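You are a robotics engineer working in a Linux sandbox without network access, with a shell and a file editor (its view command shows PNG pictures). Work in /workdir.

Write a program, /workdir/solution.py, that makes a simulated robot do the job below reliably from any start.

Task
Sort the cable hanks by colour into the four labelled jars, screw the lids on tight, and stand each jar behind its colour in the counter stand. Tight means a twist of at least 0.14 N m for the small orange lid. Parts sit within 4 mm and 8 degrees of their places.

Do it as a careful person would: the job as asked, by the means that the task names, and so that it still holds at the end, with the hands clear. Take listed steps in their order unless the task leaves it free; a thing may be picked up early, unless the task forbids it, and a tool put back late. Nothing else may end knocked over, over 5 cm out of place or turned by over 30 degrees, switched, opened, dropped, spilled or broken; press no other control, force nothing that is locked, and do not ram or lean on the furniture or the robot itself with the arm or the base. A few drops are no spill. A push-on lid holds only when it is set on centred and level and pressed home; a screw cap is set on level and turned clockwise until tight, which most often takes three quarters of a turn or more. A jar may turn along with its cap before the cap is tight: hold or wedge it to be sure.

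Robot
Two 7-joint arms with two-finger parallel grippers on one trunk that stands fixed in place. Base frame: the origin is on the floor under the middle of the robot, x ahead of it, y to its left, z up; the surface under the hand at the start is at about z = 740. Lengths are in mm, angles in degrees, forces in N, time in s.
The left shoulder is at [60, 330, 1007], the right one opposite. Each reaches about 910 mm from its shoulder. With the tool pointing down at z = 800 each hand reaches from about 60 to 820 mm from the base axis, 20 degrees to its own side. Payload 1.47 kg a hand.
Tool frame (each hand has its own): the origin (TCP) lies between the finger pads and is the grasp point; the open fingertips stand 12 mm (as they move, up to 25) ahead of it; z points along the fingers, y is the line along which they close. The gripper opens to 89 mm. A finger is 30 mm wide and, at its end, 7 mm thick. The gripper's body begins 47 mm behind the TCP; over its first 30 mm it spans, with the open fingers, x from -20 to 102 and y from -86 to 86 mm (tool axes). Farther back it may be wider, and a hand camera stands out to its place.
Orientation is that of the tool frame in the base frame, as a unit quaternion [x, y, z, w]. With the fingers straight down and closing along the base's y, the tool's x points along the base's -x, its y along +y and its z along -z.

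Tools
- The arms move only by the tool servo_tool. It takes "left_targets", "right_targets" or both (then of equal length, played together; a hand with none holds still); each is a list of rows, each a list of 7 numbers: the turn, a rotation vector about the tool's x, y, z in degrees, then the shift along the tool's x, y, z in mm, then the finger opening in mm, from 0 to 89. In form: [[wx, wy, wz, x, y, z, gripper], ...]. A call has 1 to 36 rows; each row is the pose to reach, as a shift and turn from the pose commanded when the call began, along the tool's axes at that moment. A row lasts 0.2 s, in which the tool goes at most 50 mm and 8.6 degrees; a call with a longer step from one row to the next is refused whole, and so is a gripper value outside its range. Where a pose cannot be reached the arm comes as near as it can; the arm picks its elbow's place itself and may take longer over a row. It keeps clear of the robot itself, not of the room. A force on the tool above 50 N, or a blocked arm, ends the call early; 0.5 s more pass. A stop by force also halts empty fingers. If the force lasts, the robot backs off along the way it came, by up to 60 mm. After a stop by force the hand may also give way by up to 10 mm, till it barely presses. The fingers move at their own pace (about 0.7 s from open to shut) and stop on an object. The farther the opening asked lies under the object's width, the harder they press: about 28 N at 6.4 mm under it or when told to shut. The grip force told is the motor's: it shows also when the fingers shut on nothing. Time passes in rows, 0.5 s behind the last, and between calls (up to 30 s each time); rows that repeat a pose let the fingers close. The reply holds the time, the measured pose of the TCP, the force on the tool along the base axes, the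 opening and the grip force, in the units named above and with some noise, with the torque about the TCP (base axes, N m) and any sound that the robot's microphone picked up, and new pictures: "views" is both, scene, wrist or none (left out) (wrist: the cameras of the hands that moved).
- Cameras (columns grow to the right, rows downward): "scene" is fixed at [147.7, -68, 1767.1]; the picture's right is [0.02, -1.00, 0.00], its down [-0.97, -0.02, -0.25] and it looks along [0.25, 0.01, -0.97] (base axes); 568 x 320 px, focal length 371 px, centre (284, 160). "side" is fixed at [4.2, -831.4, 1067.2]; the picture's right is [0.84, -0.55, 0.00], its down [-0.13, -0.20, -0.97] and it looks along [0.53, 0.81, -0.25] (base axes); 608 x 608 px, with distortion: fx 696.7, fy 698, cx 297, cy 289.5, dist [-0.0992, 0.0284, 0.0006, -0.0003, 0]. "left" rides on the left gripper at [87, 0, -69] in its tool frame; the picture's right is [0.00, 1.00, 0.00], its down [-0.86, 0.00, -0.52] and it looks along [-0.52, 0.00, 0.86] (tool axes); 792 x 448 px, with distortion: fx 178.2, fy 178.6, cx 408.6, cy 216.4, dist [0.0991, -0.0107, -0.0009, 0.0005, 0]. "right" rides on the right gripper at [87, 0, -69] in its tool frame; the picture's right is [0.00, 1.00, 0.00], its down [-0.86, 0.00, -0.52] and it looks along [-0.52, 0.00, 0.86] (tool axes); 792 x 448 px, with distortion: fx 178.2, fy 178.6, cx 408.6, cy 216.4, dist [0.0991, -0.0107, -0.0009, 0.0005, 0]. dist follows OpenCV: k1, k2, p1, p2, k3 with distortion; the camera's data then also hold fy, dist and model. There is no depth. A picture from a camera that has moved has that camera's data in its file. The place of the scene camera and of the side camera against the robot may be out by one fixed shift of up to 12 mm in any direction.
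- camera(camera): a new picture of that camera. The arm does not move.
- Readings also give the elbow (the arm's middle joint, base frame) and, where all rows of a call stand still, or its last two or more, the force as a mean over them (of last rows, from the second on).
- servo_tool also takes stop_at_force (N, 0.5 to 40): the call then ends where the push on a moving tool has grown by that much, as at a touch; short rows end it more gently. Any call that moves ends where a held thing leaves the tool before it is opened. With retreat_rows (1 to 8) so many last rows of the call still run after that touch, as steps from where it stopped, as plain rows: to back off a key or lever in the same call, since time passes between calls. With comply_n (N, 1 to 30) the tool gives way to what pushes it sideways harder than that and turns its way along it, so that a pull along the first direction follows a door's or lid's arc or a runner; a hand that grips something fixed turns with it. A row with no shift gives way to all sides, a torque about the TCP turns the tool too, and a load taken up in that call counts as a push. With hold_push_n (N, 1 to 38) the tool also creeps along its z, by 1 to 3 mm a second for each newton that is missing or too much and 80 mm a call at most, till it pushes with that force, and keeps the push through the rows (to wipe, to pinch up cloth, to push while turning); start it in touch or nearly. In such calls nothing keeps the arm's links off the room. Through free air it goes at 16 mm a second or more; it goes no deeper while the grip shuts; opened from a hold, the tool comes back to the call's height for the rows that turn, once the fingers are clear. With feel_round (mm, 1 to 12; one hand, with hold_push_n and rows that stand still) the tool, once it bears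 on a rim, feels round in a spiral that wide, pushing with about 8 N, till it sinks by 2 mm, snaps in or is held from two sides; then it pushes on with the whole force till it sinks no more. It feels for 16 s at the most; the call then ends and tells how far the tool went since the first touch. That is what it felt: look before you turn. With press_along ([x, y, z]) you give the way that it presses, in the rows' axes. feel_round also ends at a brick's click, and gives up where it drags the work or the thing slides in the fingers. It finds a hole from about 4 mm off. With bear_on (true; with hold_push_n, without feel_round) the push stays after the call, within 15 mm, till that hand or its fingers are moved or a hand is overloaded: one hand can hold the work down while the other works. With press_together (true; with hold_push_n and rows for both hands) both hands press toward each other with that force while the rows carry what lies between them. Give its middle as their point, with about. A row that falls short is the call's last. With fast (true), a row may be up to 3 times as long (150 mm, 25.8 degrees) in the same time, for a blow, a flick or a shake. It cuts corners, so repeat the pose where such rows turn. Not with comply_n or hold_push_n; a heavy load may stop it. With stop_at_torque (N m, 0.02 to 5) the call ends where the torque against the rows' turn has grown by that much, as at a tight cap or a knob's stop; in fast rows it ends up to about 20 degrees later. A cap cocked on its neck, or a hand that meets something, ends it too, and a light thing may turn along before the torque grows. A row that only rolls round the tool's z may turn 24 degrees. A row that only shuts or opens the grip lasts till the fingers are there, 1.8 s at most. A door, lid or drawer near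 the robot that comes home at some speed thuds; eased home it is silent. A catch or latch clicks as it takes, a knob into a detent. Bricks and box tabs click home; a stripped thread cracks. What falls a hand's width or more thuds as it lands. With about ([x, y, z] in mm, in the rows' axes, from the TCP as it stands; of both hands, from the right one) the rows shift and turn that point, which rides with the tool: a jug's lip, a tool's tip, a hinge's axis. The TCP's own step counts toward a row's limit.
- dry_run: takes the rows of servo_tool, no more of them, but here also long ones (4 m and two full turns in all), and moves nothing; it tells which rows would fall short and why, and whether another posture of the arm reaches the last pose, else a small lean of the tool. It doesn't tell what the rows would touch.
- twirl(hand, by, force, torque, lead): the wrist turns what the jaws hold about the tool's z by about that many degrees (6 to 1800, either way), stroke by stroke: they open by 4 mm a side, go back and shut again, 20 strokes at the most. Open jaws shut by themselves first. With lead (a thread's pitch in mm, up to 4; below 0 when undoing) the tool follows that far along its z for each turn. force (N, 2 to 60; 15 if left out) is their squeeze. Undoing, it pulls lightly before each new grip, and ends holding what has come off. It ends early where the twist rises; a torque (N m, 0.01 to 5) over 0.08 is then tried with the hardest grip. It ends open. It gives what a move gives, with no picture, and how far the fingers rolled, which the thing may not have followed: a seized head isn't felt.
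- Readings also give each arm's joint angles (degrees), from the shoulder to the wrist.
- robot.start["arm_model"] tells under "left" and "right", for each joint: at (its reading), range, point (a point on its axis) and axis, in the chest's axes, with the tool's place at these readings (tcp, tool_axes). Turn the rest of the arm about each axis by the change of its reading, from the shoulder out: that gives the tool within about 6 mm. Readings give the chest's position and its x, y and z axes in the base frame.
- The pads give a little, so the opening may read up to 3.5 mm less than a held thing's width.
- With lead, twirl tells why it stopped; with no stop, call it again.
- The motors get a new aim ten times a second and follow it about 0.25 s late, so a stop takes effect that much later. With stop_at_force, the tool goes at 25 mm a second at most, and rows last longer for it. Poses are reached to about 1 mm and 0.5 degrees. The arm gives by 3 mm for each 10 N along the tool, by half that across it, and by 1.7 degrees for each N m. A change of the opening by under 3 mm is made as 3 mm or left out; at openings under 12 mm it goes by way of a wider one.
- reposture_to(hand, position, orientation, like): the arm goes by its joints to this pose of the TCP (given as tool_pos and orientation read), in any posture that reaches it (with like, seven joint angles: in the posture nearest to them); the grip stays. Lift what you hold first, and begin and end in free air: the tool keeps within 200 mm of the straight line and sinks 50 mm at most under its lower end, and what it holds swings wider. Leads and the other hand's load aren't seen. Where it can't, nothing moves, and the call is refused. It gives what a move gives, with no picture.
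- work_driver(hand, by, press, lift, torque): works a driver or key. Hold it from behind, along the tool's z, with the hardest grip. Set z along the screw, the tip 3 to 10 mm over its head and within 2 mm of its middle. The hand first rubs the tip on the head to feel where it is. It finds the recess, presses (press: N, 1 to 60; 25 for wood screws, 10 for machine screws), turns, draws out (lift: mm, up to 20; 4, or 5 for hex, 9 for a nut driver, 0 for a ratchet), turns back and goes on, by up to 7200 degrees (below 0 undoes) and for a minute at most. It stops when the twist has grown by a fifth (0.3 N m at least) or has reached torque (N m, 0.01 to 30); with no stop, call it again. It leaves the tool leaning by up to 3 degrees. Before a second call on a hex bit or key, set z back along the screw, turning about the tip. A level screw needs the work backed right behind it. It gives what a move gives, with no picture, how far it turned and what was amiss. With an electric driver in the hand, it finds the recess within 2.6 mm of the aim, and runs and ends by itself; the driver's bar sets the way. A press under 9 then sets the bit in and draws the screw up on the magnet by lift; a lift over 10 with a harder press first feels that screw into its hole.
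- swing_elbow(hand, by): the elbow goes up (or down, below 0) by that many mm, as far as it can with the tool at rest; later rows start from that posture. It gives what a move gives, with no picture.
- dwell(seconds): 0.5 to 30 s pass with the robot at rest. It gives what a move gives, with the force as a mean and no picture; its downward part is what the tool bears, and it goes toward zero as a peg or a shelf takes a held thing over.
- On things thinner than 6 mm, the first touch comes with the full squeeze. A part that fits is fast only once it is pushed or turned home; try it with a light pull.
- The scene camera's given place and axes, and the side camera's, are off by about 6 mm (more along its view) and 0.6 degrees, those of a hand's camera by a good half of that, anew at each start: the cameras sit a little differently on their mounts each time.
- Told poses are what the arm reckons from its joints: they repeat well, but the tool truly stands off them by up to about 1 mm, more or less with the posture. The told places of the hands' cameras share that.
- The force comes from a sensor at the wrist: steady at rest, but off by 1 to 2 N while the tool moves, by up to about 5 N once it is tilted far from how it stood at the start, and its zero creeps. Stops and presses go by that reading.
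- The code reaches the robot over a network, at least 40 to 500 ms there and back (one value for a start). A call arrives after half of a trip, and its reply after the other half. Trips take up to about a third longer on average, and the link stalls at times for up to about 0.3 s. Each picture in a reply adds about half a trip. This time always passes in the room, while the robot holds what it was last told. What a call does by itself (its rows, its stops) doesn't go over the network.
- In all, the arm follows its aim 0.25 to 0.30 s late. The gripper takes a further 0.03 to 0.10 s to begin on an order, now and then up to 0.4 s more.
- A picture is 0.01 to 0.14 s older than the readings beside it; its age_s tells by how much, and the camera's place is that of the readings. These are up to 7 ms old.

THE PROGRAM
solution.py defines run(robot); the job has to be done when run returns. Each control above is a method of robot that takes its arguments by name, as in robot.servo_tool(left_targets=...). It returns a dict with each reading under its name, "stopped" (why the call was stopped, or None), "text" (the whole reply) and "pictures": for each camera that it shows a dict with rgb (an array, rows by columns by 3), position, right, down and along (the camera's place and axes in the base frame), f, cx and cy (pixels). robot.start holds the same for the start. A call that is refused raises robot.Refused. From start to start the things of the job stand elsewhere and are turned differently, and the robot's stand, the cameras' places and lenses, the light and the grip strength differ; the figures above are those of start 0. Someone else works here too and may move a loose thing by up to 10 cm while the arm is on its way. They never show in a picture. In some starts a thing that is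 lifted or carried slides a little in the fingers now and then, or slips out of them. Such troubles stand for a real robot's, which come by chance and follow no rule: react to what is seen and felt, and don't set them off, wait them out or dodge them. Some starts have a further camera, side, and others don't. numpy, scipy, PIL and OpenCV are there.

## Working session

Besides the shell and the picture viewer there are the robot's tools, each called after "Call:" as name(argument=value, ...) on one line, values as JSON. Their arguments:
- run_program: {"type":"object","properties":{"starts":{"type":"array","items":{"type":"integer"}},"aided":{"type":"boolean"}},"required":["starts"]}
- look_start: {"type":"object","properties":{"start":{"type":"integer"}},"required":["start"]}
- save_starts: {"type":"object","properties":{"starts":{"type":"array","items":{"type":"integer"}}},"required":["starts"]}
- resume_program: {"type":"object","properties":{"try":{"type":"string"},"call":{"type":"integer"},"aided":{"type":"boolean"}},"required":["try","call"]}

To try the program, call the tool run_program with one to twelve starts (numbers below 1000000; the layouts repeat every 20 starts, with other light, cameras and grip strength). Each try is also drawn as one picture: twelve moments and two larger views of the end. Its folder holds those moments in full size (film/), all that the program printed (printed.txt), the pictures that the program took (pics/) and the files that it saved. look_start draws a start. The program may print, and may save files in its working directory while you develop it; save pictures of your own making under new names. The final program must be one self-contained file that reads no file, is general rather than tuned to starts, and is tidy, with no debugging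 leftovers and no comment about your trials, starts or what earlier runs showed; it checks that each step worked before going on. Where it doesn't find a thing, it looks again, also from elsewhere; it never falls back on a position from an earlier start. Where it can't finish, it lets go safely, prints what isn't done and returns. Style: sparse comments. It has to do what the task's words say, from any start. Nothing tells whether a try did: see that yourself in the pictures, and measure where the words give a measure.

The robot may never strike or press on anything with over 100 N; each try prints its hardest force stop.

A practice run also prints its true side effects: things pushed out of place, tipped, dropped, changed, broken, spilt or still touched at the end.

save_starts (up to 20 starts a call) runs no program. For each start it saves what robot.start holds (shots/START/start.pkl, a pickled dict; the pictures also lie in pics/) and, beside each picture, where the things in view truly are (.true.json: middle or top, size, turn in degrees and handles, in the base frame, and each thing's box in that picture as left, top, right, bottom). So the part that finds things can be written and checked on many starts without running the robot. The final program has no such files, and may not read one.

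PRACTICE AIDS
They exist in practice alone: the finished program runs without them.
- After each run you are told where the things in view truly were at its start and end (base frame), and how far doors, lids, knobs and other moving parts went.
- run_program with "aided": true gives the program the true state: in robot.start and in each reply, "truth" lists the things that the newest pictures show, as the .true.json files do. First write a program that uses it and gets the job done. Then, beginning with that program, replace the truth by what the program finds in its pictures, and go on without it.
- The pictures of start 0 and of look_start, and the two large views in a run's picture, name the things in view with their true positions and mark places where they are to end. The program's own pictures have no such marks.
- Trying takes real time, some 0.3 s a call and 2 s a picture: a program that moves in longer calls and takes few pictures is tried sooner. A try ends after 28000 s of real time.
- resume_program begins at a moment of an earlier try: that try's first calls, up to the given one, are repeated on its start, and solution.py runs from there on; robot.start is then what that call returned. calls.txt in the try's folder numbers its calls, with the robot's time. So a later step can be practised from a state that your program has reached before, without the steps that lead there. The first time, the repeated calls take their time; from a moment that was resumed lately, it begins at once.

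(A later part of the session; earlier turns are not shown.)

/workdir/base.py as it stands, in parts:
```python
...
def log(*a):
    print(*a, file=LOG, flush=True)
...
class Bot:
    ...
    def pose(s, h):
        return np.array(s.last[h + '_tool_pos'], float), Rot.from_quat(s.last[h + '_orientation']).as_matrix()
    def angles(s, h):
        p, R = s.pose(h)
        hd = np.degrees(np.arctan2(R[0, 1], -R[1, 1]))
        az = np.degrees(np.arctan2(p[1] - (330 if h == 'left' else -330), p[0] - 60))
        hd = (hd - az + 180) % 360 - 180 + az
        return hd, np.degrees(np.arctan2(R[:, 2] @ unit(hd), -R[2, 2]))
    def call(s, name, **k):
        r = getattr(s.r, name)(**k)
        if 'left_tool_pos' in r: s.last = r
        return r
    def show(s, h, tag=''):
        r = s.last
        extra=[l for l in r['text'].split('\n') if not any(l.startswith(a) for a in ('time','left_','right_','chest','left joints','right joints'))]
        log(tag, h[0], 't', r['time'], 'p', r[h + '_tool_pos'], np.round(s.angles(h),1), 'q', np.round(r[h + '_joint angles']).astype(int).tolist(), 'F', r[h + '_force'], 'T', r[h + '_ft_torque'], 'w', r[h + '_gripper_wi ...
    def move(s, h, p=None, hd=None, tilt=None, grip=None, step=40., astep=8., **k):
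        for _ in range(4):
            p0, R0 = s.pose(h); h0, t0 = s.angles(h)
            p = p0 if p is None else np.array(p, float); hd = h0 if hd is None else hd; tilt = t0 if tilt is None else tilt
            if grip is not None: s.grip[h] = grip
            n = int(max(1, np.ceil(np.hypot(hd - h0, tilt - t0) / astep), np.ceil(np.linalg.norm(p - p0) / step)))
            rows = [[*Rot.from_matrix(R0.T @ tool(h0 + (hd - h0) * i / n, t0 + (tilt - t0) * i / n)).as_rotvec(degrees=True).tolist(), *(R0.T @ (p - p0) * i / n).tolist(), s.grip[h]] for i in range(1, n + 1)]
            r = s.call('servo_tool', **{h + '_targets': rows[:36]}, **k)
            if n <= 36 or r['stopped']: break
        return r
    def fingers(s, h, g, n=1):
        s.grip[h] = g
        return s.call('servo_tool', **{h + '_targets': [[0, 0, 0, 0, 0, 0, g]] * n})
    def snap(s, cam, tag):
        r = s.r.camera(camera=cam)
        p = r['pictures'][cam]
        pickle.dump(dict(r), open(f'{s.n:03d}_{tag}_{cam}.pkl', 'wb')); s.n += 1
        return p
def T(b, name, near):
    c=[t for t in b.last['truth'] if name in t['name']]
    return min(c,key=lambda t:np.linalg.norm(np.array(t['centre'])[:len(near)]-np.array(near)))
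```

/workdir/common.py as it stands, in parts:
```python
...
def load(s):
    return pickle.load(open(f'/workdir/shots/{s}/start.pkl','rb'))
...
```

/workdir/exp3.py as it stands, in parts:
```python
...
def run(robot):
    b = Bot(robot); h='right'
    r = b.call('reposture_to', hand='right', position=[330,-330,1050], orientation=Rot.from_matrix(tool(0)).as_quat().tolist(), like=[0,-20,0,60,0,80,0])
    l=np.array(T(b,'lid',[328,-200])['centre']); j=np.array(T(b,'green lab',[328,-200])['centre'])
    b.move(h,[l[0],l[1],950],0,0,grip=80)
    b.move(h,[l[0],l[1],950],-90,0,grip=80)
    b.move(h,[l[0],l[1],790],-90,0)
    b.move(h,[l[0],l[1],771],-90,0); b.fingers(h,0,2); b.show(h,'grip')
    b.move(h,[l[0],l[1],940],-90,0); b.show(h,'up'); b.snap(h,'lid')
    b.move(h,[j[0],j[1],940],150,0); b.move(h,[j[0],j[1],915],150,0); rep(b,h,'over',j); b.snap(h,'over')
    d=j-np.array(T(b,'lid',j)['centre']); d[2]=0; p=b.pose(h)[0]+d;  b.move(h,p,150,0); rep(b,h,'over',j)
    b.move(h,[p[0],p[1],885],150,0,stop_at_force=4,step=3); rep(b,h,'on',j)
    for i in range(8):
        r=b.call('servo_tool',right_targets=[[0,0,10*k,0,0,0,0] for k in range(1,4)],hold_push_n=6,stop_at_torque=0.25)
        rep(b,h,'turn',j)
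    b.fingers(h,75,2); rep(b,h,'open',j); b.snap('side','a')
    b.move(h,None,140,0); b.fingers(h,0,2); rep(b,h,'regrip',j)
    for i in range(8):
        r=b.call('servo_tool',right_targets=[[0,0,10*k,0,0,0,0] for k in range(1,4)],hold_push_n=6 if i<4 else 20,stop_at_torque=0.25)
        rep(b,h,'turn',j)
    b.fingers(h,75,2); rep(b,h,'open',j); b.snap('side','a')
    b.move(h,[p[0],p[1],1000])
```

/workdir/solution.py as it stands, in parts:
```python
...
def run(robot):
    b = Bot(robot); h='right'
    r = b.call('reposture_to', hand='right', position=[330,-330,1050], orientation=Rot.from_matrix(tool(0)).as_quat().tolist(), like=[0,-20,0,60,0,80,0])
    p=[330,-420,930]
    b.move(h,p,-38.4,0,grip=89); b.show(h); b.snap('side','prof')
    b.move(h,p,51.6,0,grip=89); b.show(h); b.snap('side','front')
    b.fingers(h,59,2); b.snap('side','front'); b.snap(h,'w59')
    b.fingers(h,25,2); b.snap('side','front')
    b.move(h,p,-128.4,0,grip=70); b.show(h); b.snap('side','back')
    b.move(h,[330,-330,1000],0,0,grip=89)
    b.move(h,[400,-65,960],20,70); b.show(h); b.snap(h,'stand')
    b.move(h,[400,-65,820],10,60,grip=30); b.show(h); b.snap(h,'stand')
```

View /workdir/v/a.png

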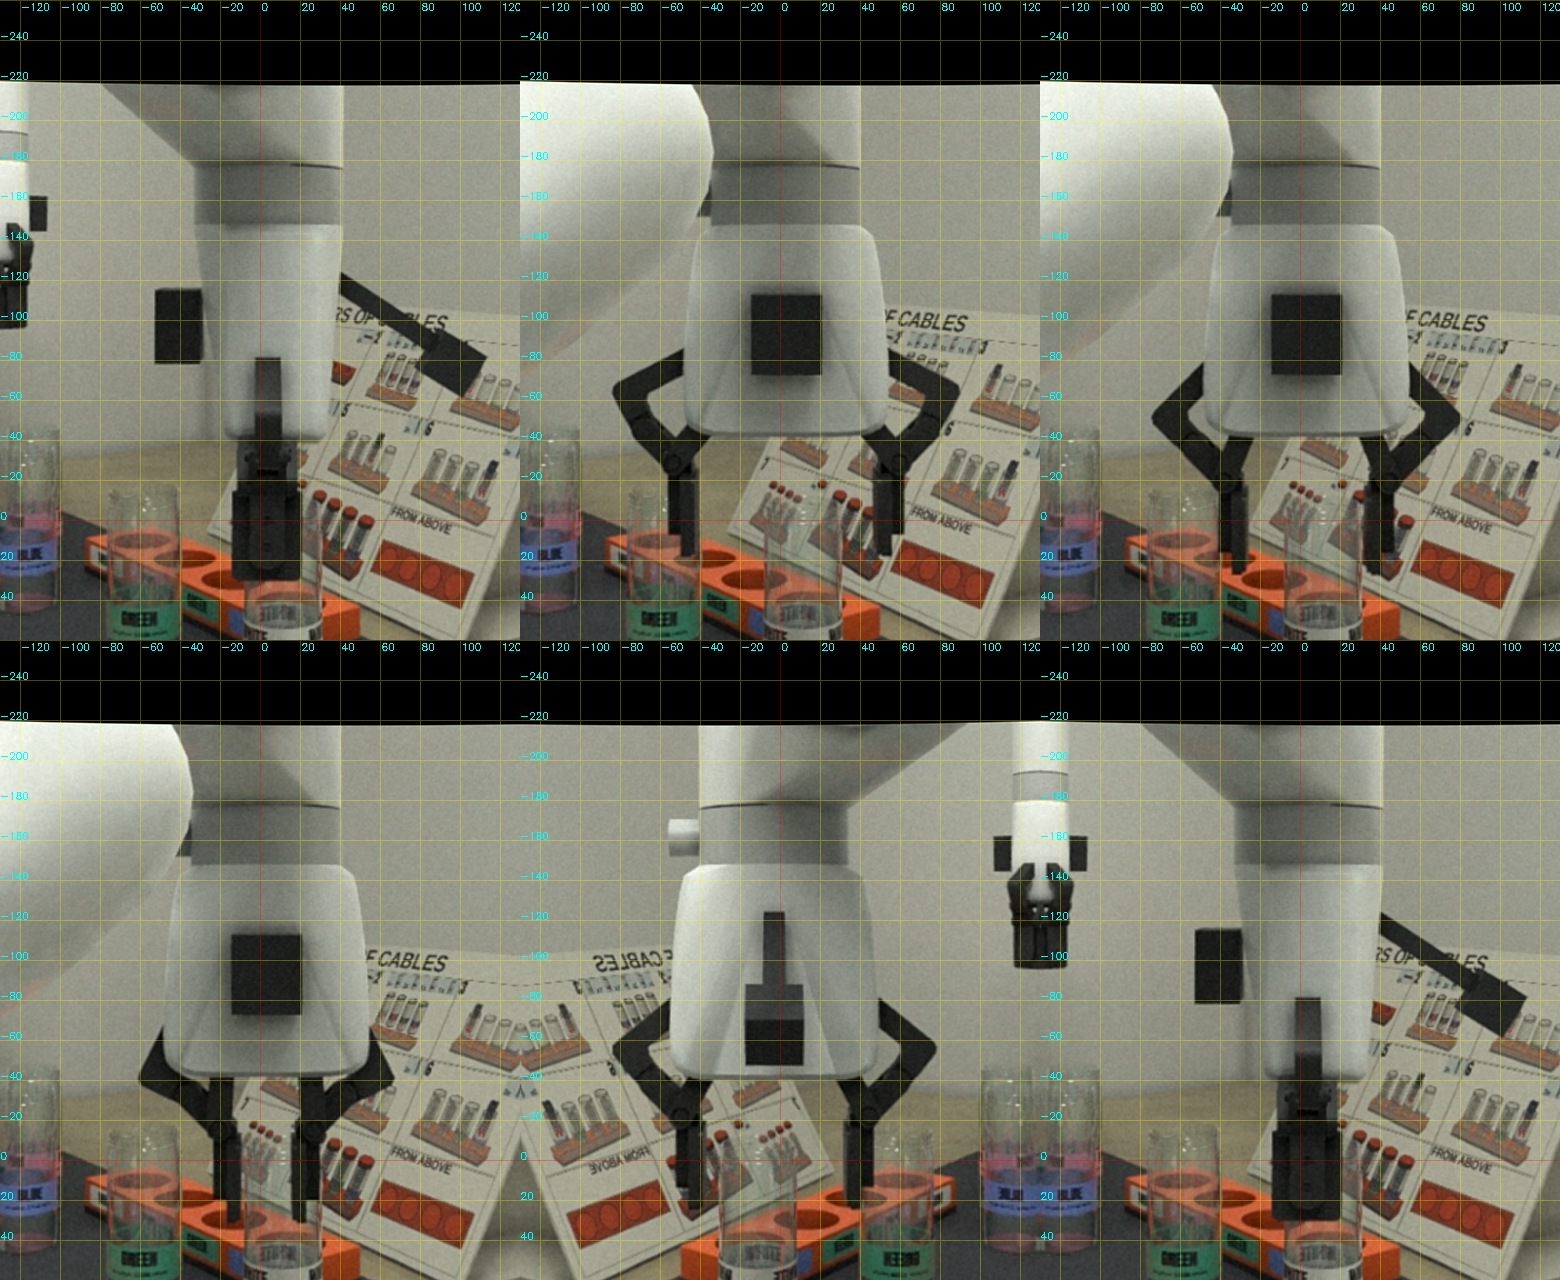

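View /workdir/v/b.png

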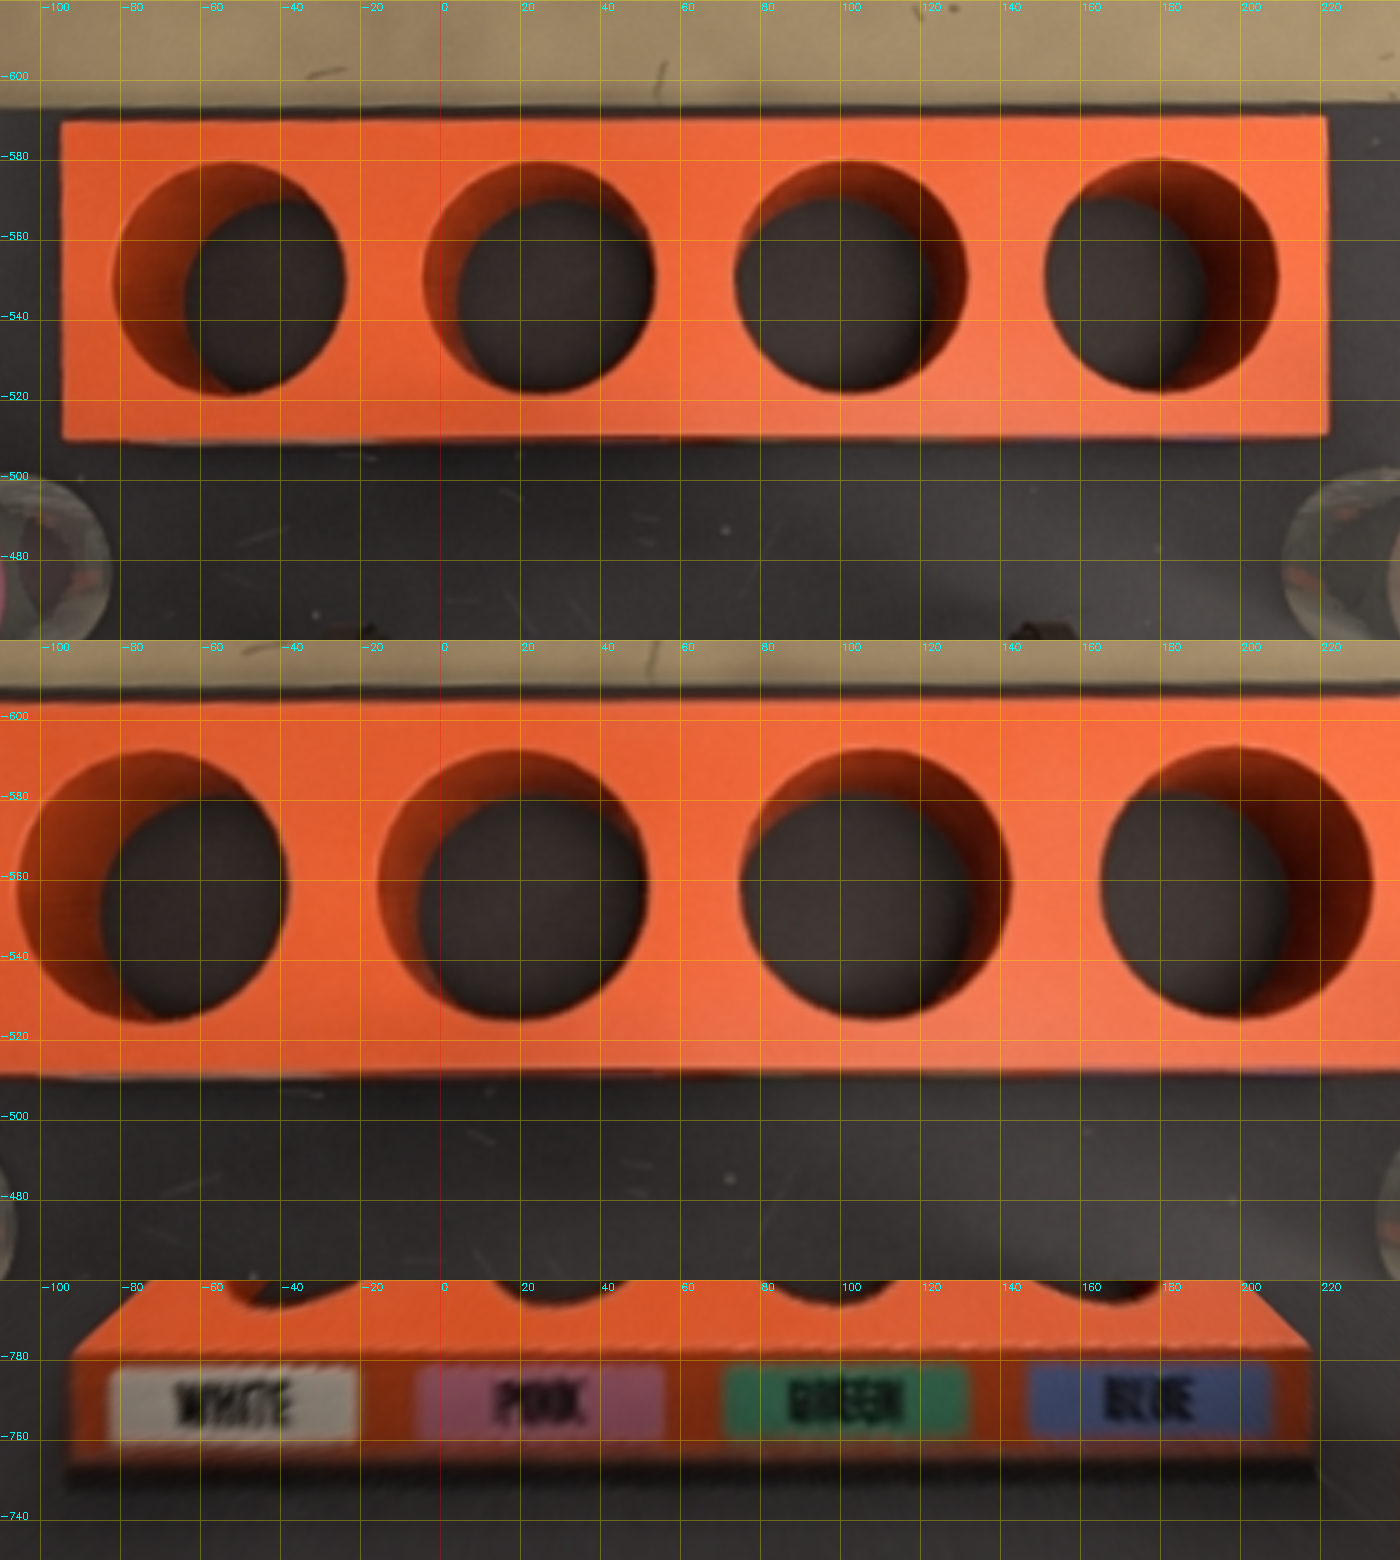

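```bash
cd /workdir; cat > kin.py <<'E'
from common import *
M=load(0)['arm_model']; CH=np.array([0,0,1007.])
def rot(a,t):
    K=np.array([[0,-a[2],a[1]],[a[2],0,-a[0]],[-a[1],a[0],0]])
    return np.eye(3)+np.sin(t)*K+(1-np.cos(t))*K@K
def fk(h,q):
    m=M[h]; R=np.eye(3); t=np.zeros(3); P=[];A=[]
    for i in range(7):
        a=np.array(m['axis'][i]); a=a/np.linalg.norm(a); p=np.array(m['point'][i])+CH
        P.append(R@p+t); A.append(R@a)
        Q=rot(a,np.radians(q[i]-m['at'][i])); t=R@(p-Q@p)+t; R=R@Q
    return R@(np.array(m['tcp'])+CH)+t,R@np.array(m['tool_axes']).T,np.array(P),np.array(A)
def rz(a): return Rot.from_euler('z', a, degrees=True).as_matrix()
def ry(a): return Rot.from_euler('y', a, degrees=True).as_matrix()
DOWN = np.diag([1., -1., -1.])
def tool(heading, tilt=0.): return rz(heading) @ ry(-tilt) @ DOWN
def ik(h,p,R,q,ez=None,n=100):
    q=np.array(q,float)
    for _ in range(n):
        t,Q,P,A=fk(h,q)
        e=np.r_[p-t,200*Rot.from_matrix(R@Q.T).as_rotvec()]
        J=np.vstack([np.cross(A,t-P).T,200*A.T])
        if ez is not None:
            je=np.cross(A,P[3]-P)[:,2]; je[3:]=0; J=np.vstack([J,je]); e=np.r_[e,ez-P[3][2]]
        if np.abs(e).max()<.1: return q
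        d=J.T@np.linalg.solve(J@J.T+25*np.eye(len(e)),e); d*=min(1,.3/np.abs(d).max()); q+=np.degrees(d)
    return None
if __name__=='__main__':
    print(fk('right',[98, 6, -47, 154, -128, 42, 164])[0::2])
    print(fk('right',[0]*7)[2],fk('right',[0]*7)[3]); print(fk('left',[0]*7)[3])
    for jar in [(368,-15),(368,-215),(418,-165),(518,-215),(518,-15),(573,-310),(423,-110),(573,-110),(423,-310)]:
        rad=np.degrees(np.arctan2(jar[1]-330,jar[0]-60))
        for hd in (-60,-45,-30,-15,0):
            out=[]
            for ez in (1250,1150,1050):
                q=ik('left',np.array([*jar,815.]),tool(hd,85),[-90,10,80,120,130,50,-130],ez)
                if q is not None: out.append((np.round(q).astype(int).tolist(),int(fk('left',q)[2][5][2])))
            print(jar,int(rad),hd,out)
E
python3 kin.py
```

```text
(array([402.84864992, -63.87707486, 821.28348486]), array([[  60.        , -330.        , 1007.        ],
       [  60.        , -330.        , 1007.        ],
       [  55.73618365, -299.70391395, 1298.37813411],
       [  88.77736769, -259.10637484, 1294.64049107],
       [ 231.22971196, -117.45905113, 1006.62162832],
       [ 231.22971196, -117.45905113, 1006.62162832],
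       [ 274.80295118,  -87.55757035,  895.33490732]]))
[[  60.         -330.         1007.        ]
 [  60.         -330.         1007.        ]
 [  59.96974586 -329.99349963 1299.97994649]
 [ 112.44688176 -329.97938101 1299.98283161]
 [  34.94071052 -330.01490256 1642.47997344]
 [  34.94071052 -330.01490256 1642.47997344]
 [ -41.07508944 -329.98212769 1739.42870774]] [[ 0.00000000e+00  0.00000000e+00  1.00000000e+00]
 [ 1.89200764e-05  1.00000000e+00  0.00000000e+00]
 [ 9.98814684e-06  3.87665740e-05  9.99999999e-01]
 [ 5.68111092e-05  9.99999998e-01  3.51090523e-05]
 [-5.86262879e-05 -3.84757369e-05  9.99999998e-01]
 [-8.92918379e-07  1.00000000e+00  2.75155341e-05]
 [ 3.53018300e-05 -5.02357132e-05  9.99999998e-01]]
[[ 0.00000000e+00  0.00000000e+00 -1.00000000e+00]
 [-9.29491828e-05  9.99999996e-01  0.00000000e+00]
 [-6.40628497e-05  1.54750554e-05 -9.99999998e-01]
 [-2.20755551e-05  9.99999999e-01  2.59373070e-05]
 [-7.21951121e-05  3.86411955e-06 -9.99999997e-01]
 [-2.05464465e-05  1.00000000e+00  1.86547610e-06]
 [-3.82596265e-05  5.55479467e-06 -9.99999999e-01]]
(368, -15) -48 -60 [([8, 26, 23, 157, 151, 81, -189], 911), ([-39, 55, 57, 153, 139, 58, -218], 896), ([-52, 77, 61, 150, 138, 43, -237], 878)]
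(368, -15) -48 -45 [([18, 26, 27, 160, 179, 88, -192], 910), ([-29, 55, 55, 158, 158, 80, -225], 890), ([-44, 76, 57, 156, 149, 69, -244], 869)]
(368, -15) -48 -30 [([39, 26, 23, 157, 210, 91, -188], 911), ([-13, 55, 55, 159, 181, 102, -222], 892), ([-28, 76, 56, 158, 162, 99, -243], 870)]
(368, -15) -48 -15 [([4, 56, 58, 153, 209, 117, -214], 899), ([-10, 76, 60, 154, 183, 123, -236], 879)]
(368, -15) -48 0 [([18, 55, 58, 141, 233, 122, -205], 904), ([4, 77, 65, 144, 207, 137, -224], 890)]
(368, -215) -60 -60 [([7, 54, 50, 127, 168, 64, -215], 898), ([-9, 77, 63, 125, 161, 57, -238], 876)]
(368, -215) -60 -45 [([16, 54, 49, 128, 187, 79, -219], 895), ([-1, 77, 63, 128, 173, 79, -241], 873)]
(368, -215) -60 -30 [([29, 54, 47, 123, 207, 91, -218], 896), ([11, 77, 63, 125, 187, 99, -239], 875)]
(368, -215) -60 -15 [([45, 53, 39, 112, 230, 96, -215], 898), ([23, 77, 63, 115, 202, 113, -234], 880)]
(368, -215) -60 0 [([37, 77, 61, 101, 218, 121, -229], 885)]
(418, -165) -54 -60 [([-5, 55, 51, 128, 158, 58, -213], 900), ([-20, 77, 64, 126, 154, 48, -235], 879)]
(418, -165) -54 -45 [([2, 55, 51, 131, 178, 74, -219], 895), ([-13, 77, 63, 131, 167, 71, -241], 873)]
(418, -165) -54 -30 [([14, 54, 50, 129, 198, 89, -219], 895), ([-3, 77, 63, 130, 180, 93, -240], 874)]
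(418, -165) -54 -15 [([28, 54, 46, 121, 219, 98, -216], 897), ([10, 77, 63, 123, 195, 110, -236], 878)]
(418, -165) -54 0 [([47, 53, 34, 108, 242, 99, -213], 900), ([23, 77, 63, 111, 211, 121, -231], 884)]
(518, -215) -49 -60 [([16, 53, 33, 105, 156, 50, -193], 910), ([-7, 77, 62, 101, 151, 36, -224], 891)]
(518, -215) -49 -45 [([19, 53, 35, 108, 179, 59, -207], 904), ([-4, 77, 61, 107, 169, 56, -235], 879)]
(518, -215) -49 -30 [([29, 52, 32, 106, 201, 69, -212], 900), ([3, 77, 61, 108, 182, 76, -239], 876)]
(518, -215) -49 -15 [([51, 51, 13, 98, 229, 71, -210], 901), ([14, 76, 59, 102, 196, 92, -237], 877)]
(518, -215) -49 0 [([28, 76, 55, 89, 212, 102, -234], 880)]
(518, -15) -36 -60 [([-32, 55, 54, 129, 130, 46, -198], 908), ([-45, 78, 67, 125, 130, 27, -218], 896)]
(518, -15) -36 -45 [([-29, 55, 54, 135, 153, 58, -214], 899), ([-43, 77, 64, 132, 151, 47, -236], 879)]
(518, -15) -36 -30 [([-22, 55, 54, 139, 173, 76, -221], 893), ([-37, 77, 62, 138, 163, 71, -242], 872)]
(518, -15) -36 -15 [([-10, 55, 53, 138, 193, 92, -220], 894), ([-25, 77, 62, 138, 176, 94, -241], 873)]
(518, -15) -36 0 [([4, 55, 51, 130, 214, 103, -216], 897), ([-12, 77, 64, 132, 191, 113, -236], 878)]
(573, -310) -51 -60 [([21, 74, 45, 68, 151, 29, -201], 907)]
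(573, -310) -51 -45 [([22, 75, 46, 74, 177, 43, -223], 892)]
(573, -310) -51 -30 [([29, 74, 44, 73, 196, 58, -230], 884)]
(573, -310) -51 -15 [([49, 72, 23, 62, 225, 64, -229], 886)]
(573, -310) -51 0 []
(423, -110) -50 -60 [([-17, 55, 54, 135, 151, 57, -213], 899), ([-31, 77, 64, 132, 149, 45, -235], 880)]
(423, -110) -50 -45 [([-10, 55, 54, 139, 170, 74, -221], 893), ([-25, 77, 62, 138, 162, 68, -241], 872)]
(423, -110) -50 -30 [([2, 55, 54, 139, 190, 91, -221], 893), ([-13, 77, 62, 139, 174, 92, -241], 872)]
(423, -110) -50 -15 [([16, 55, 52, 132, 212, 103, -217], 897), ([0, 77, 63, 134, 189, 112, -237], 877)]
(423, -110) -50 0 [([31, 54, 46, 120, 234, 107, -212], 900), ([13, 77, 64, 123, 206, 124, -231], 884)]
(573, -110) -40 -60 [([-5, 53, 40, 110, 139, 47, -189], 911), ([-23, 77, 64, 105, 136, 28, -214], 899)]
(573, -110) -40 -45 [([-4, 54, 43, 115, 163, 55, -206], 904), ([-22, 77, 63, 112, 158, 46, -232], 882)]
(573, -110) -40 -30 [([3, 54, 43, 117, 184, 68, -215], 898), ([-17, 77, 62, 117, 172, 67, -239], 875)]
(573, -110) -40 -15 [([14, 53, 40, 114, 205, 80, -216], 897), ([-7, 77, 62, 115, 185, 87, -239], 875)]
(573, -110) -40 0 [([33, 52, 28, 104, 229, 84, -214], 899), ([5, 77, 61, 107, 199, 102, -237], 878)]
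(423, -310) -60 -60 [([37, 52, 26, 101, 175, 53, -198], 908), ([9, 76, 60, 99, 165, 47, -231], 884)]
(423, -310) -60 -45 [([46, 52, 23, 100, 198, 61, -206], 904), ([15, 76, 59, 102, 180, 67, -237], 877)]
(423, -310) -60 -30 [([25, 76, 58, 98, 193, 84, -237], 877)]
(423, -310) -60 -15 [([39, 76, 53, 87, 209, 95, -235], 879)]
(423, -310) -60 0 [([62, 73, 30, 65, 241, 93, -231], 884)]
```

```bash
cd /workdir; python3 -c "
from kin import *
for z in (1000,815):
  for ez in (1270,1230,1200,1150):
    q=ik('left',np.array([338,-151,z+7.]),tool(-10,85),[33,54,42,117,-134,99,145],ez); print(z,ez,None if q is None else np.round(q))
"
cat > exp5.py <<'E'
def rep(b,h,tag,j):
    b.show(h,tag); b.call('dwell',seconds=0.5)
    l=T(b,'lid',j); k=T(b,'jar',j)
    log('     lid',l['centre'],l['yaw'],l['tilt'],'jar',k['centre'],k['yaw'],k['tilt'], 'F',b.last[h+'_force'],b.last[h+'_ft_torque'],'left',b.last['left_force'],b.last['left_ft_torque'])
def turn(b,h,a,n,**k):
    return b.call('servo_tool',**{h+'_targets':[[0,0,a*i/n,0,0,3.3*a*i/n/360,0] for i in range(1,n+1)]},**k)
def run(robot):
    b = Bot(robot); h='right'
    r = b.call('reposture_to', hand='right', position=[330,-330,1050], orientation=Rot.from_matrix(tool(0)).as_quat().tolist(), like=[0,-42,0,138,0,83,0]); b.show(h)
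    l=np.array(T(b,'lid',[328,-200])['centre']); j=np.array(T(b,'green lab',[328,-200])['centre'])
    b.move(h,[l[0],l[1],950],-90,0,grip=80)
    b.move(h,[l[0],l[1],790],-90,0)
    b.move(h,[l[0],l[1],771],-90,0); b.fingers(h,0,2); b.show(h,'grip')
    b.move(h,[l[0],l[1],940],-90,0); b.show(h,'up')
    b.move(h,[j[0],j[1],940],150,0); b.move(h,[j[0],j[1],915],150,0); rep(b,h,'over',j)
    d=j-np.array(T(b,'lid',j)['centre']); d[2]=0; p=b.pose(h)[0]+d+[2,0,0];  b.move(h,p,150,0); rep(b,h,'over',j)
    b.move(h,[p[0],p[1],885],150,0,stop_at_force=4,step=3); rep(b,h,'on',j)
    turn(b,h,240,16,hold_push_n=5,stop_at_torque=.1); rep(b,h,'turn',j)
    b.fingers(h,72,1); rep(b,h,'open',j)
    b.move(h,[j[0],j[1],901],150,0); b.fingers(h,0,1); rep(b,h,'regrip',j)
    turn(b,h,180,12,hold_push_n=5,stop_at_torque=.1); rep(b,h,'turn',j)
    b.move(h,b.pose(h)[0]+[0,0,10]); rep(b,h,'lift',j);b.move(h,b.pose(h)[0]-[0,0,12],stop_at_force=2,step=3); rep(b,h,'down',j)
    b.fingers(h,72,1);  b.move(h,[j[0],j[1],899],30,0); b.fingers(h,0,1); rep(b,h,'regrip',j)
    R=tool(-10,85); g=np.array([j[0],j[1],815.])-R[:,2]*4; pre=g-R[:,2]*80
    r = b.call('reposture_to', hand='left', position=[pre[0],pre[1],1000], orientation=Rot.from_matrix(R).as_quat().tolist(), like=[31,46,40,125,-140,85,145]); b.show('left','rep')
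    b.snap('side','a')
    b.move('left',pre,-10,85,grip=75,stop_at_force=5); b.show('left','pre'); b.snap('side','a'); b.snap('left','pre')
    b.move('left',g,-10,85,grip=75,stop_at_force=5); b.show('left','at'); b.snap('side','a')
    b.fingers('left',0,1); b.show('left','held'); rep(b,h,'held',j); b.snap('side','a'); b.snap('left','a');b.snap('right','a'); b.snap('scene','a')
    for i in range(16):
        turn(b,h,6,2); rep(b,h,'tight',j)
E
cat base.py exp5.py > solution.py
```

```text
1000 1270 [  22.   22.   66.  128. -110.   92.  134.]
1000 1230 [  12.   39.   81.  130. -121.  106.  129.]
1000 1200 [  10.   48.   85.  130. -127.  113.  124.]
1000 1150 [   9.   61.   89.  132. -138.  122.  117.]
815 1270 None
815 1230 None
815 1200 [  63.   40.   22.  122. -111.   91.  157.]
815 1150 [  36.   55.   51.  124. -128.  111.  147.]
```

Call:
run_program(starts=[0], aided=true)

```text
start 0: the program ran to its end; ended at 121 s after 75 calls; force stops 0; side effects: jar green is still touched; picture: runs/008_start0/film.png
truly, at the start (base frame, mm): white labelled jar middle [473.0, -260.0, 818.0], turned -90.0 degrees; white cable hank middle [444.0, 255.0, 762.0], turned 94.0 degrees; white cable hank middle [506.0, -385.0, 762.0], turned 94.0 degrees; pink labelled jar middle [473.0, 130.0, 818.0], turned -65.0 degrees; pink cable hank middle [320.0, 255.0, 762.0], turned 94.0 degrees; pink cable hank middle [382.0, -385.0, 762.0], turned 94.0 degrees; green labelled jar middle [418.0, -165.0, 818.0], turned -40.0 degrees; green cable hank middle [506.0, 255.0, 762.0], turned 94.0 degrees; green cable hank middle [320.0, -385.0, 762.0], turned 94.0 degrees; blue labelled jar middle [418.0, 35.0, 818.0], turned -15.0 degrees; blue cable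 hank middle [382.0, 255.0, 762.0], turned 94.0 degrees; blue cable hank middle [444.0, -385.0, 762.0], turned 94.0 degrees; small orange lid middle [328.0, 70.0, 756.0], turned 90.0 degrees; small orange lid middle [328.0, -20.0, 756.0], turned 120.0 degrees; small orange lid middle [316.0, -126.0, 756.0], turned 83.0 degrees; small orange lid middle [328.0, -200.0, 756.0], turned -180.0 degrees
truly, at the end (base frame, mm): white labelled jar middle [473.0, -260.0, 818.0], turned -90.0 degrees; white cable hank middle [444.0, 255.0, 762.0], turned 94.0 degrees; white cable hank middle [506.0, -385.0, 762.0], turned 94.0 degrees; pink labelled jar middle [473.0, 130.0, 818.0], turned -65.0 degrees; pink cable hank middle [320.0, 255.0, 762.0], turned 94.0 degrees; pink cable hank middle [382.0, -385.0, 762.0], turned 94.0 degrees; green labelled jar middle [473.0, -184.0, 796.0], turned -115.0 degrees; green cable hank middle [506.0, 255.0, 762.0], turned 94.0 degrees; green cable hank middle [320.0, -385.0, 762.0], turned 94.0 degrees; blue labelled jar middle [418.0, 35.0, 818.0], turned -15.0 degrees; blue cable hank middle [382.0, 255.0, 762.0], turned 94.0 degrees; blue cable hank middle [444.0, -385.0, 762.0], turned 94.0 degrees; small orange lid middle [328.0, -20.0, 756.0], turned 120.0 degrees; small orange lid middle [316.0, -126.0, 756.0], turned 83.0 degrees; small orange lid middle [462.0, -308.0, 777.0], turned -43.0 degrees; black packing board middle [448.0, -65.0, 747.0], turned -90.0 degrees
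```

```bash
cd /workdir; d=$(ls -d runs/* | tail -1); cut -c1-300 $d/log.txt
```

```text
 r t 3.6 p [329.7, -330.2, 1050.1] [-0.  0.] q [0, -42, 0, 138, 0, 83, 0] F [0.0, 0.2, 0.1] T [-0.02, 0.0, 0.0] w 88.8 0.0 
grip r t 11.3 p [327.8, -200.4, 770.8] [-89.7  -0.1] q [-26, -11, 57, 163, 23, 24, 99] F [-0.2, 0.0, -0.1] T [-0.01, -0.03, 0.0] w 58.9 27.0 
up r t 13.0 p [327.5, -200.7, 939.7] [-90.2  -0.2] q [-15, -42, 36, 151, 25, 67, 93] F [0.0, -0.1, 0.0] T [0.01, 0.0, -0.01] w 58.9 28.0 
over r t 20.9 p [417.7, -164.9, 914.5] [150.5   0. ] q [22, -11, 3, 138, 1, 53, -126] F [-0.4, 0.2, -0.6] T [-0.04, -0.04, 0.01] w 58.9 28.2 
     lid [418.0, -166.0, 900.0] 60.0 0 jar [418.0, -165.0, 818.0] -40.0 0 F [0.1, 0.3, -0.2] [-0.04, 0.01, 0.0] left [0.1, -0.3, 0.4] [0.06, 0.01, -0.01]
over r t 22.9 p [419.8, -163.9, 914.9] [149.7   0. ] q [22, -10, 3, 137, 1, 53, -126] F [-0.2, 0.0, 0.0] T [0.0, -0.02, 0.0] w 58.9 28.0 
     lid [420.0, -165.0, 900.0] 60.0 0 jar [418.0, -165.0, 818.0] -40.0 0 F [-0.1, 0.2, 0.0] [-0.03, -0.01, 0.0] left [0.1, -0.3, 0.3] [0.05, 0.03, -0.01]
on r t 25.5 p [420.4, -163.7, 911.0] [149.7   0. ] q [22, -10, 3, 137, 1, 52, -126] F [-0.3, -0.1, 0.4] T [0.0, -0.02, -0.01] w 58.9 27.7 ["stopped in row 4 (right hand): the force on the tool changed by as much as was asked; the commanded pose now lies on the row's line, as far along as t"]
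     lid [420.0, -164.0, 896.0] 60.0 0 jar [418.0, -165.0, 818.0] -40.0 0 F [-0.1, -0.1, 0.0] [0.02, -0.01, 0.01] left [0.2, -0.2, 0.5] [0.04, 0.02, -0.01]
turn r t 31.8 p [420.9, -163.3, 914.2] [-90.2  -0.2] q [1, -11, 23, 137, 6, 53, 110] F [0.5, -0.1, 2.9] T [0.04, -0.08, 0.0] w 58.9 28.3 
     lid [421.0, -163.0, 900.0] 180.0 6 jar [430.0, -154.0, 821.0] -148.0 31 F [0.7, -0.1, 2.6] [0.03, -0.05, -0.01] left [0.3, -0.5, 0.4] [0.08, 0.04, 0.0]
open r t 34.0 p [419.8, -163.6, 912.3] [-90.2  -0.2] q [1, -11, 23, 137, 6, 53, 110] F [0.1, 0.0, -0.1] T [0.01, 0.02, 0.01] w 72.0 0.1 
     lid [316.0, -126.0, 756.0] 83.0 0 jar [460.0, -193.0, 793.0] -119.0 73 F [0.0, 0.2, 0.1] [-0.02, 0.0, 0.0] left [0.3, -0.5, 0.6] [0.08, 0.04, 0.0]
regrip r t 43.6 p [417.7, -165.5, 900.6] [150.    0.2] q [22, -9, 3, 138, 0, 51, -126] F [-0.2, 0.0, -0.3] T [0.01, -0.03, 0.0] w 0.0 21.6 
     lid [316.0, -126.0, 756.0] 83.0 0 jar [460.0, -193.0, 793.0] -119.0 73 F [-0.2, 0.3, -0.3] [-0.03, -0.03, 0.0] left [0.2, -0.3, 0.3] [0.05, 0.03, -0.01]
turn r t 47.9 p [417.8, -165.6, 875.5] [-30.1  -0.3] q [9, -7, 16, 140, 3, 46, 53] F [0.0, 0.1, -0.1] T [-0.02, 0.0, 0.01] w 0.0 21.2 
     lid [316.0, -126.0, 756.0] 83.0 0 jar [460.0, -193.0, 793.0] -119.0 73 F [-0.1, 0.3, 0.1] [-0.04, -0.01, 0.01] left [0.2, -0.2, 0.2] [0.03, 0.02, 0.0]
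lift r t 50.0 p [417.2, -165.0, 885.6] [-29.9  -0.2] q [9, -8, 16, 140, 3, 48, 52] F [0.1, 0.1, 0.0] T [-0.01, 0.02, 0.0] w 0.0 21.5 
     lid [316.0, -126.0, 756.0] 83.0 0 jar [460.0, -193.0, 793.0] -119.0 73 F [0.1, 0.1, 0.0] [-0.01, 0.01, 0.0] left [0.2, -0.2, 0.1] [0.04, 0.03, 0.0]
down r t 52.7 p [417.4, -165.6, 873.2] [-29.9   0. ] q [9, -7, 16, 141, 2, 46, 53] F [0.0, 0.1, 0.0] T [-0.02, -0.01, 0.0] w 0.0 21.4 
     lid [316.0, -126.0, 756.0] 83.0 0 jar [460.0, -193.0, 793.0] -119.0 73 F [0.1, 0.1, 0.0] [-0.02, 0.02, 0.01] left [0.1, -0.2, 0.1] [0.02, 0.02, 0.0]
regrip r t 59.2 p [418.4, -164.3, 898.8] [30.1 -0.2] q [13, -9, 11, 138, 2, 51, -7] F [-0.2, 0.0, -0.2] T [0.0, -0.03, 0.0] w 0.0 22.3 
     lid [316.0, -126.0, 756.0] 83.0 0 jar [460.0, -193.0, 793.0] -119.0 73 F [-0.1, 0.1, -0.1] [-0.02, 0.0, -0.01] left [-0.1, -0.1, 0.1] [0.01, -0.01, 0.0]
rep l t 66.8 p [335.4, -150.6, 1000.1] [-9.9 85. ] q [29, 20, 59, 128, -108, 89, 136] F [-0.6, 2.6, 0.7] T [-0.01, 0.09, -0.36] w 88.8 0.2 
pre l t 74.9 p [335.7, -149.9, 822.5] [-9.8 85. ] q [44, 48, 43, 124, -122, 104, 151] F [-0.9, 2.4, 1.0] T [0.0, 0.13, -0.32] w 74.8 0.1 
at l t 79.3 p [414.2, -164.7, 814.6] [-10.2  85. ] q [39, 50, 38, 117, -130, 96, 148] F [-0.8, 2.4, 1.1] T [0.0, 0.15, -0.32] w 74.8 0.0 
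held l t 81.5 p [412.1, -169.4, 826.4] [-10.6  86.6] q [39, 50, 38, 117, -131, 97, 148] F [-5.9, 2.7, 18.1] T [-0.05, -0.19, -0.36] w 0.0 22.1 
held r t 81.5 p [418.1, -164.2, 898.9] [30.1 -0.1] q [13, -9, 11, 138, 2, 51, -7] F [-0.2, -0.1, 0.1] T [0.02, -0.03, 0.01] w 0.0 21.9 
     lid [316.0, -126.0, 756.0] 83.0 0 jar [470.0, -183.0, 795.0] -113.0 71 F [-0.4, -0.2, 0.0] [0.03, -0.07, 0.0] left [-5.7, 2.7, 18.3] [-0.05, -0.18, -0.37]
tight r t 84.8 p [417.6, -164.1, 899.4] [23.9 -0.1] q [13, -9, 12, 139, 3, 51, -1] F [0.0, 0.0, 0.0] T [0.01, 0.0, 0.0] w 0.0 22.6 
     lid [316.0, -126.0, 756.0] 83.0 0 jar [471.0, -183.0, 795.0] -113.0 71 F [-0.1, 0.2, 0.0] [-0.02, -0.02, 0.0] left [-5.0, 2.4, 18.0] [-0.05, -0.21, -0.36]
tight r t 87.1 p [418.4, -164.9, 899.0] [17.9  0. ] q [12, -9, 12, 139, 3, 50, 5] F [0.1, 0.1, 0.3] T [-0.01, 0.01, 0.0] w 0.0 22.1 
     lid [316.0, -126.0, 756.0] 83.0 0 jar [471.0, -184.0, 795.0] -113.0 71 F [-0.1, 0.3, -0.2] [-0.05, -0.02, -0.01] left [-4.6, 2.3, 17.9] [-0.05, -0.2, -0.37]
tight r t 89.3 p [418.2, -164.7, 898.8] [11.9  0.1] q [12, -9, 12, 139, 3, 50, 11] F [0.2, 0.0, 0.0] T [0.02, 0.02, -0.01] w 0.0 22.6 
     lid [316.0, -126.0, 756.0] 83.0 0 jar [471.0, -184.0, 795.0] -114.0 71 F [0.0, 0.2, 0.1] [-0.02, 0.01, 0.0] left [-4.3, 2.2, 17.8] [-0.06, -0.21, -0.37]
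tight r t 91.8 p [417.4, -164.4, 899.1] [6.2 0.1] q [12, -10, 13, 139, 3, 50, 16] F [0.0, 0.1, -0.1] T [-0.02, 0.01, 0.0] w 0.0 22.0 
     lid [316.0, -126.0, 756.0] 83.0 0 jar [471.0, -184.0, 795.0] -114.0 70 F [0.0, 0.1, -0.3] [-0.01, 0.01, 0.0] left [-4.0, 2.2, 17.7] [-0.06, -0.21, -0.37]
tight r t 94.1 p [417.9, -164.8, 898.3] [-0.1 -0.1] q [11, -9, 14, 139, 3, 50, 22] F [0.0, 0.1, 0.1] T [-0.02, 0.01, 0.0] w 0.0 22.4 
     lid [316.0, -126.0, 756.0] 83.0 0 jar [472.0, -184.0, 796.0] -114.0 70 F [0.0, 0.2, 0.0] [-0.04, 0.01, 0.0] left [-3.8, 2.1, 17.7] [-0.05, -0.2, -0.38]
tight r t 96.3 p [418.6, -164.8, 898.3] [-6.2 -0.1] q [10, -9, 14, 139, 3, 50, 28] F [-0.1, 0.2, -0.2] T [-0.02, -0.02, 0.0] w 0.0 22.4 
     lid [316.0, -126.0, 756.0] 83.0 0 jar [472.0, -184.0, 796.0] -114.0 70 F [-0.2, 0.3, -0.2] [-0.04, -0.02, 0.0] left [-3.7, 2.0, 17.7] [-0.05, -0.2, -0.37]
tight r t 98.6 p [417.9, -164.5, 897.8] [-11.9  -0. ] q [10, -9, 14, 139, 3, 50, 34] F [-0.1, 0.2, -0.1] T [-0.03, 0.0, 0.0] w 0.0 22.1 
     lid [316.0, -126.0, 756.0] 83.0 0 jar [472.0, -184.0, 796.0] -114.0 70 F [-0.1, 0.4, -0.1] [-0.05, -0.02, 0.01] left [-3.4, 1.9, 17.6] [-0.06, -0.2, -0.36]
tight r t 100.9 p [418.4, -164.3, 898.1] [-17.9  -0. ] q [10, -9, 15, 139, 3, 50, 40] F [0.1, 0.0, -0.1] T [0.0, 0.01, 0.0] w 0.0 22.4 
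     lid [316.0, -126.0, 756.0] 83.0 0 jar [472.0, -184.0, 796.0] -114.0 70 F [0.1, 0.1, -0.1] [-0.01, 0.03, 0.0] left [-3.3, 1.9, 17.5] [-0.06, -0.21, -0.36]
tight r t 103.1 p [417.9, -165.2, 898.4] [-24.    0.1] q [9, -10, 15, 139, 3, 50, 46] F [0.0, 0.3, -0.3] T [-0.04, -0.01, 0.0] w 0.0 22.5 
     lid [316.0, -126.0, 756.0] 83.0 0 jar [472.0, -184.0, 796.0] -114.0 70 F [0.1, 0.3, -0.3] [-0.04, 0.02, 0.0] left [-3.1, 1.8, 17.5] [-0.06, -0.21, -0.36]
tight r t 105.4 p [417.9, -164.7, 898.0] [-30.3  -0.3] q [8, -9, 16, 139, 4, 50, 52] F [0.5, 0.4, -0.2] T [-0.05, 0.08, 0.0] w 0.0 22.0 
     lid [316.0, -126.0, 756.0] 83.0 0 jar [472.0, -184.0, 796.0] -114.0 70 F [0.3, 0.1, -0.2] [-0.02, 0.04, 0.0] left [-3.0, 1.8, 17.4] [-0.06, -0.21, -0.36]
tight r t 107.7 p [418.6, -164.5, 898.2] [-35.7  -0.3] q [8, -9, 16, 138, 4, 50, 58] F [0.1, 0.2, 0.1] T [-0.03, 0.02, 0.0] w 0.0 22.4 
     lid [316.0, -126.0, 756.0] 83.0 0 jar [472.0, -184.0, 796.0] -114.0 70 F [0.0, 0.2, 0.0] [-0.02, 0.01, -0.01] left [-2.9, 1.8, 17.5] [-0.05, -0.2, -0.36]
tight r t 110.0 p [418.3, -164.3, 897.5] [-42.1  -0.3] q [8, -9, 17, 139, 4, 50, 64] F [0.0, 0.2, -0.2] T [-0.02, 0.0, 0.0] w 0.0 22.2 
     lid [316.0, -126.0, 756.0] 83.0 0 jar [472.0, -184.0, 796.0] -114.0 70 F [0.1, 0.1, -0.2] [0.0, 0.02, 0.01] left [-2.9, 1.9, 17.4] [-0.05, -0.21, -0.38]
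tight r t 112.3 p [417.8, -164.4, 897.9] [-48.   -0.3] q [7, -9, 17, 139, 4, 50, 70] F [0.2, 0.2, 0.1] T [-0.03, 0.03, 0.01] w 0.0 22.9 
     lid [316.0, -126.0, 756.0] 83.0 0 jar [472.0, -184.0, 796.0] -114.0 70 F [0.2, 0.5, 0.1] [-0.06, 0.02, 0.0] left [-2.8, 1.8, 17.4] [-0.05, -0.21, -0.37]
tight r t 114.5 p [417.8, -164.5, 897.1] [-54.3  -0.1] q [7, -9, 18, 139, 4, 50, 76] F [0.1, 0.1, -0.2] T [-0.01, 0.03, 0.0] w 0.0 22.1 
     lid [316.0, -126.0, 756.0] 83.0 0 jar [472.0, -184.0, 796.0] -115.0 70 F [0.2, 0.0, -0.1] [0.0, 0.04, 0.0] left [-2.7, 1.7, 17.4] [-0.05, -0.21, -0.35]
tight r t 116.8 p [418.4, -164.8, 897.5] [-60.   -0.1] q [6, -10, 18, 139, 4, 50, 82] F [-0.2, 0.1, 0.0] T [-0.01, -0.01, 0.0] w 0.0 22.6 
     lid [316.0, -126.0, 756.0] 83.0 0 jar [473.0, -184.0, 796.0] -115.0 70 F [-0.2, 0.0, 0.1] [0.01, -0.01, 0.0] left [-2.6, 1.8, 17.2] [-0.06, -0.22, -0.38]
tight r t 119.1 p [418.6, -164.4, 897.7] [-66.2  -0.3] q [6, -9, 19, 139, 4, 50, 88] F [0.1, 0.2, 0.0] T [-0.02, 0.02, 0.0] w 0.0 22.0 
     lid [316.0, -126.0, 756.0] 83.0 0 jar [473.0, -184.0, 796.0] -115.0 70 F [0.2, 0.3, -0.2] [-0.04, 0.03, 0.0] left [-2.4, 1.6, 17.2] [-0.06, -0.21, -0.37]
```

```bash
cd /workdir; cat > exp6.py <<'E'
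def rep(b,h,tag,j):
    b.call('dwell',seconds=0.6)
    l=T(b,'lid',j); k=T(b,'jar',j); r=b.last
    log(tag,r[h+'_tool_pos'],round(b.angles(h)[0]),'lid',l['centre'][2],l['yaw'],l['tilt'],'jar',k['yaw'],k['tilt'], 'F',r[h+'_force'],r[h+'_ft_torque'],r['left_ft_torque'][2])
def turn(b,h,a,n,**k):
    r=b.call('servo_tool',**{h+'_targets':[[0,0,a*i/n,0,0,3.3*a*i/n/360,0] for i in range(1,n+1)]},**k)
    if r['stopped'] or 'sound' in r['text'] or 'short' in r['text']: b.show(h)
def run(robot):
    b = Bot(robot); h='right'
    r = b.call('reposture_to', hand='right', position=[330,-330,1050], orientation=Rot.from_matrix(tool(0)).as_quat().tolist(), like=[0,-42,0,138,0,83,0])
    l=np.array(T(b,'lid',[328,-200])['centre']); j=np.array(T(b,'green lab',[328,-200])['centre'])
    b.move(h,[l[0],l[1],950],-90,0,grip=80)
    b.move(h,[l[0],l[1],790],-90,0)
    b.move(h,[l[0],l[1],771],-90,0); b.fingers(h,0,2)
    b.move(h,[l[0],l[1],1000],-90,0); b.move(h,[400,-350,1000],0,0)
    R=tool(-10,80); g=np.array([j[0],j[1],815.])-R[:,2]*6
    r = b.call('reposture_to', hand='left', position=[g[0],g[1],980], orientation=Rot.from_matrix(R).as_quat().tolist(), like=[24,30,50,120,-125,85,138]); b.show('left','rep')
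    b.move('left',g,-10,80,grip=80); b.show('left','at'); b.snap('left','pre')
    b.fingers('left',0,1); b.show('left','held'); b.snap('side','a')
    b.move(h,[j[0],j[1],960],35,0); b.move(h,[j[0],j[1],916],35,0); b.show(h); rep(b,h,'over',j)
    b.snap('side','a'); b.snap('left','a');b.snap('right','a'); b.snap('scene','a')
    for d in [(3,0),(2,0),(1,0),(-1,0),(-2,0),(-3,0),(0,3),(0,2),(0,1),(0,-1),(0,-2),(0,-3),(0,0)]:
        b.move(h,[j[0]+d[0],j[1]+d[1],914],35,0); b.move(h,[j[0]+d[0],j[1]+d[1],914],35,0)
        b.move(h,[j[0]+d[0],j[1]+d[1],900],35,0,stop_at_force=4,step=1)
        b.call('servo_tool',right_targets=[[0,0,0,0,0,0,0]]*3,hold_push_n=5); rep(b,h,str(d),j)
        if d!=(0,0): b.move(h,b.pose(h)[0]*[1,1,0]+[0,0,914])
    for s in range(5):
        turn(b,h,90,6,hold_push_n=4,stop_at_torque=.1); rep(b,h,'turn',j)
        p=b.pose(h)[0]; b.fingers(h,70,1); b.move(h,p,35,0); b.fingers(h,0,1)
    for i in range(18):
        turn(b,h,5,2); rep(b,h,'tight',j)
E
cat base.py exp6.py > solution.py
```

```text
(no output)
```

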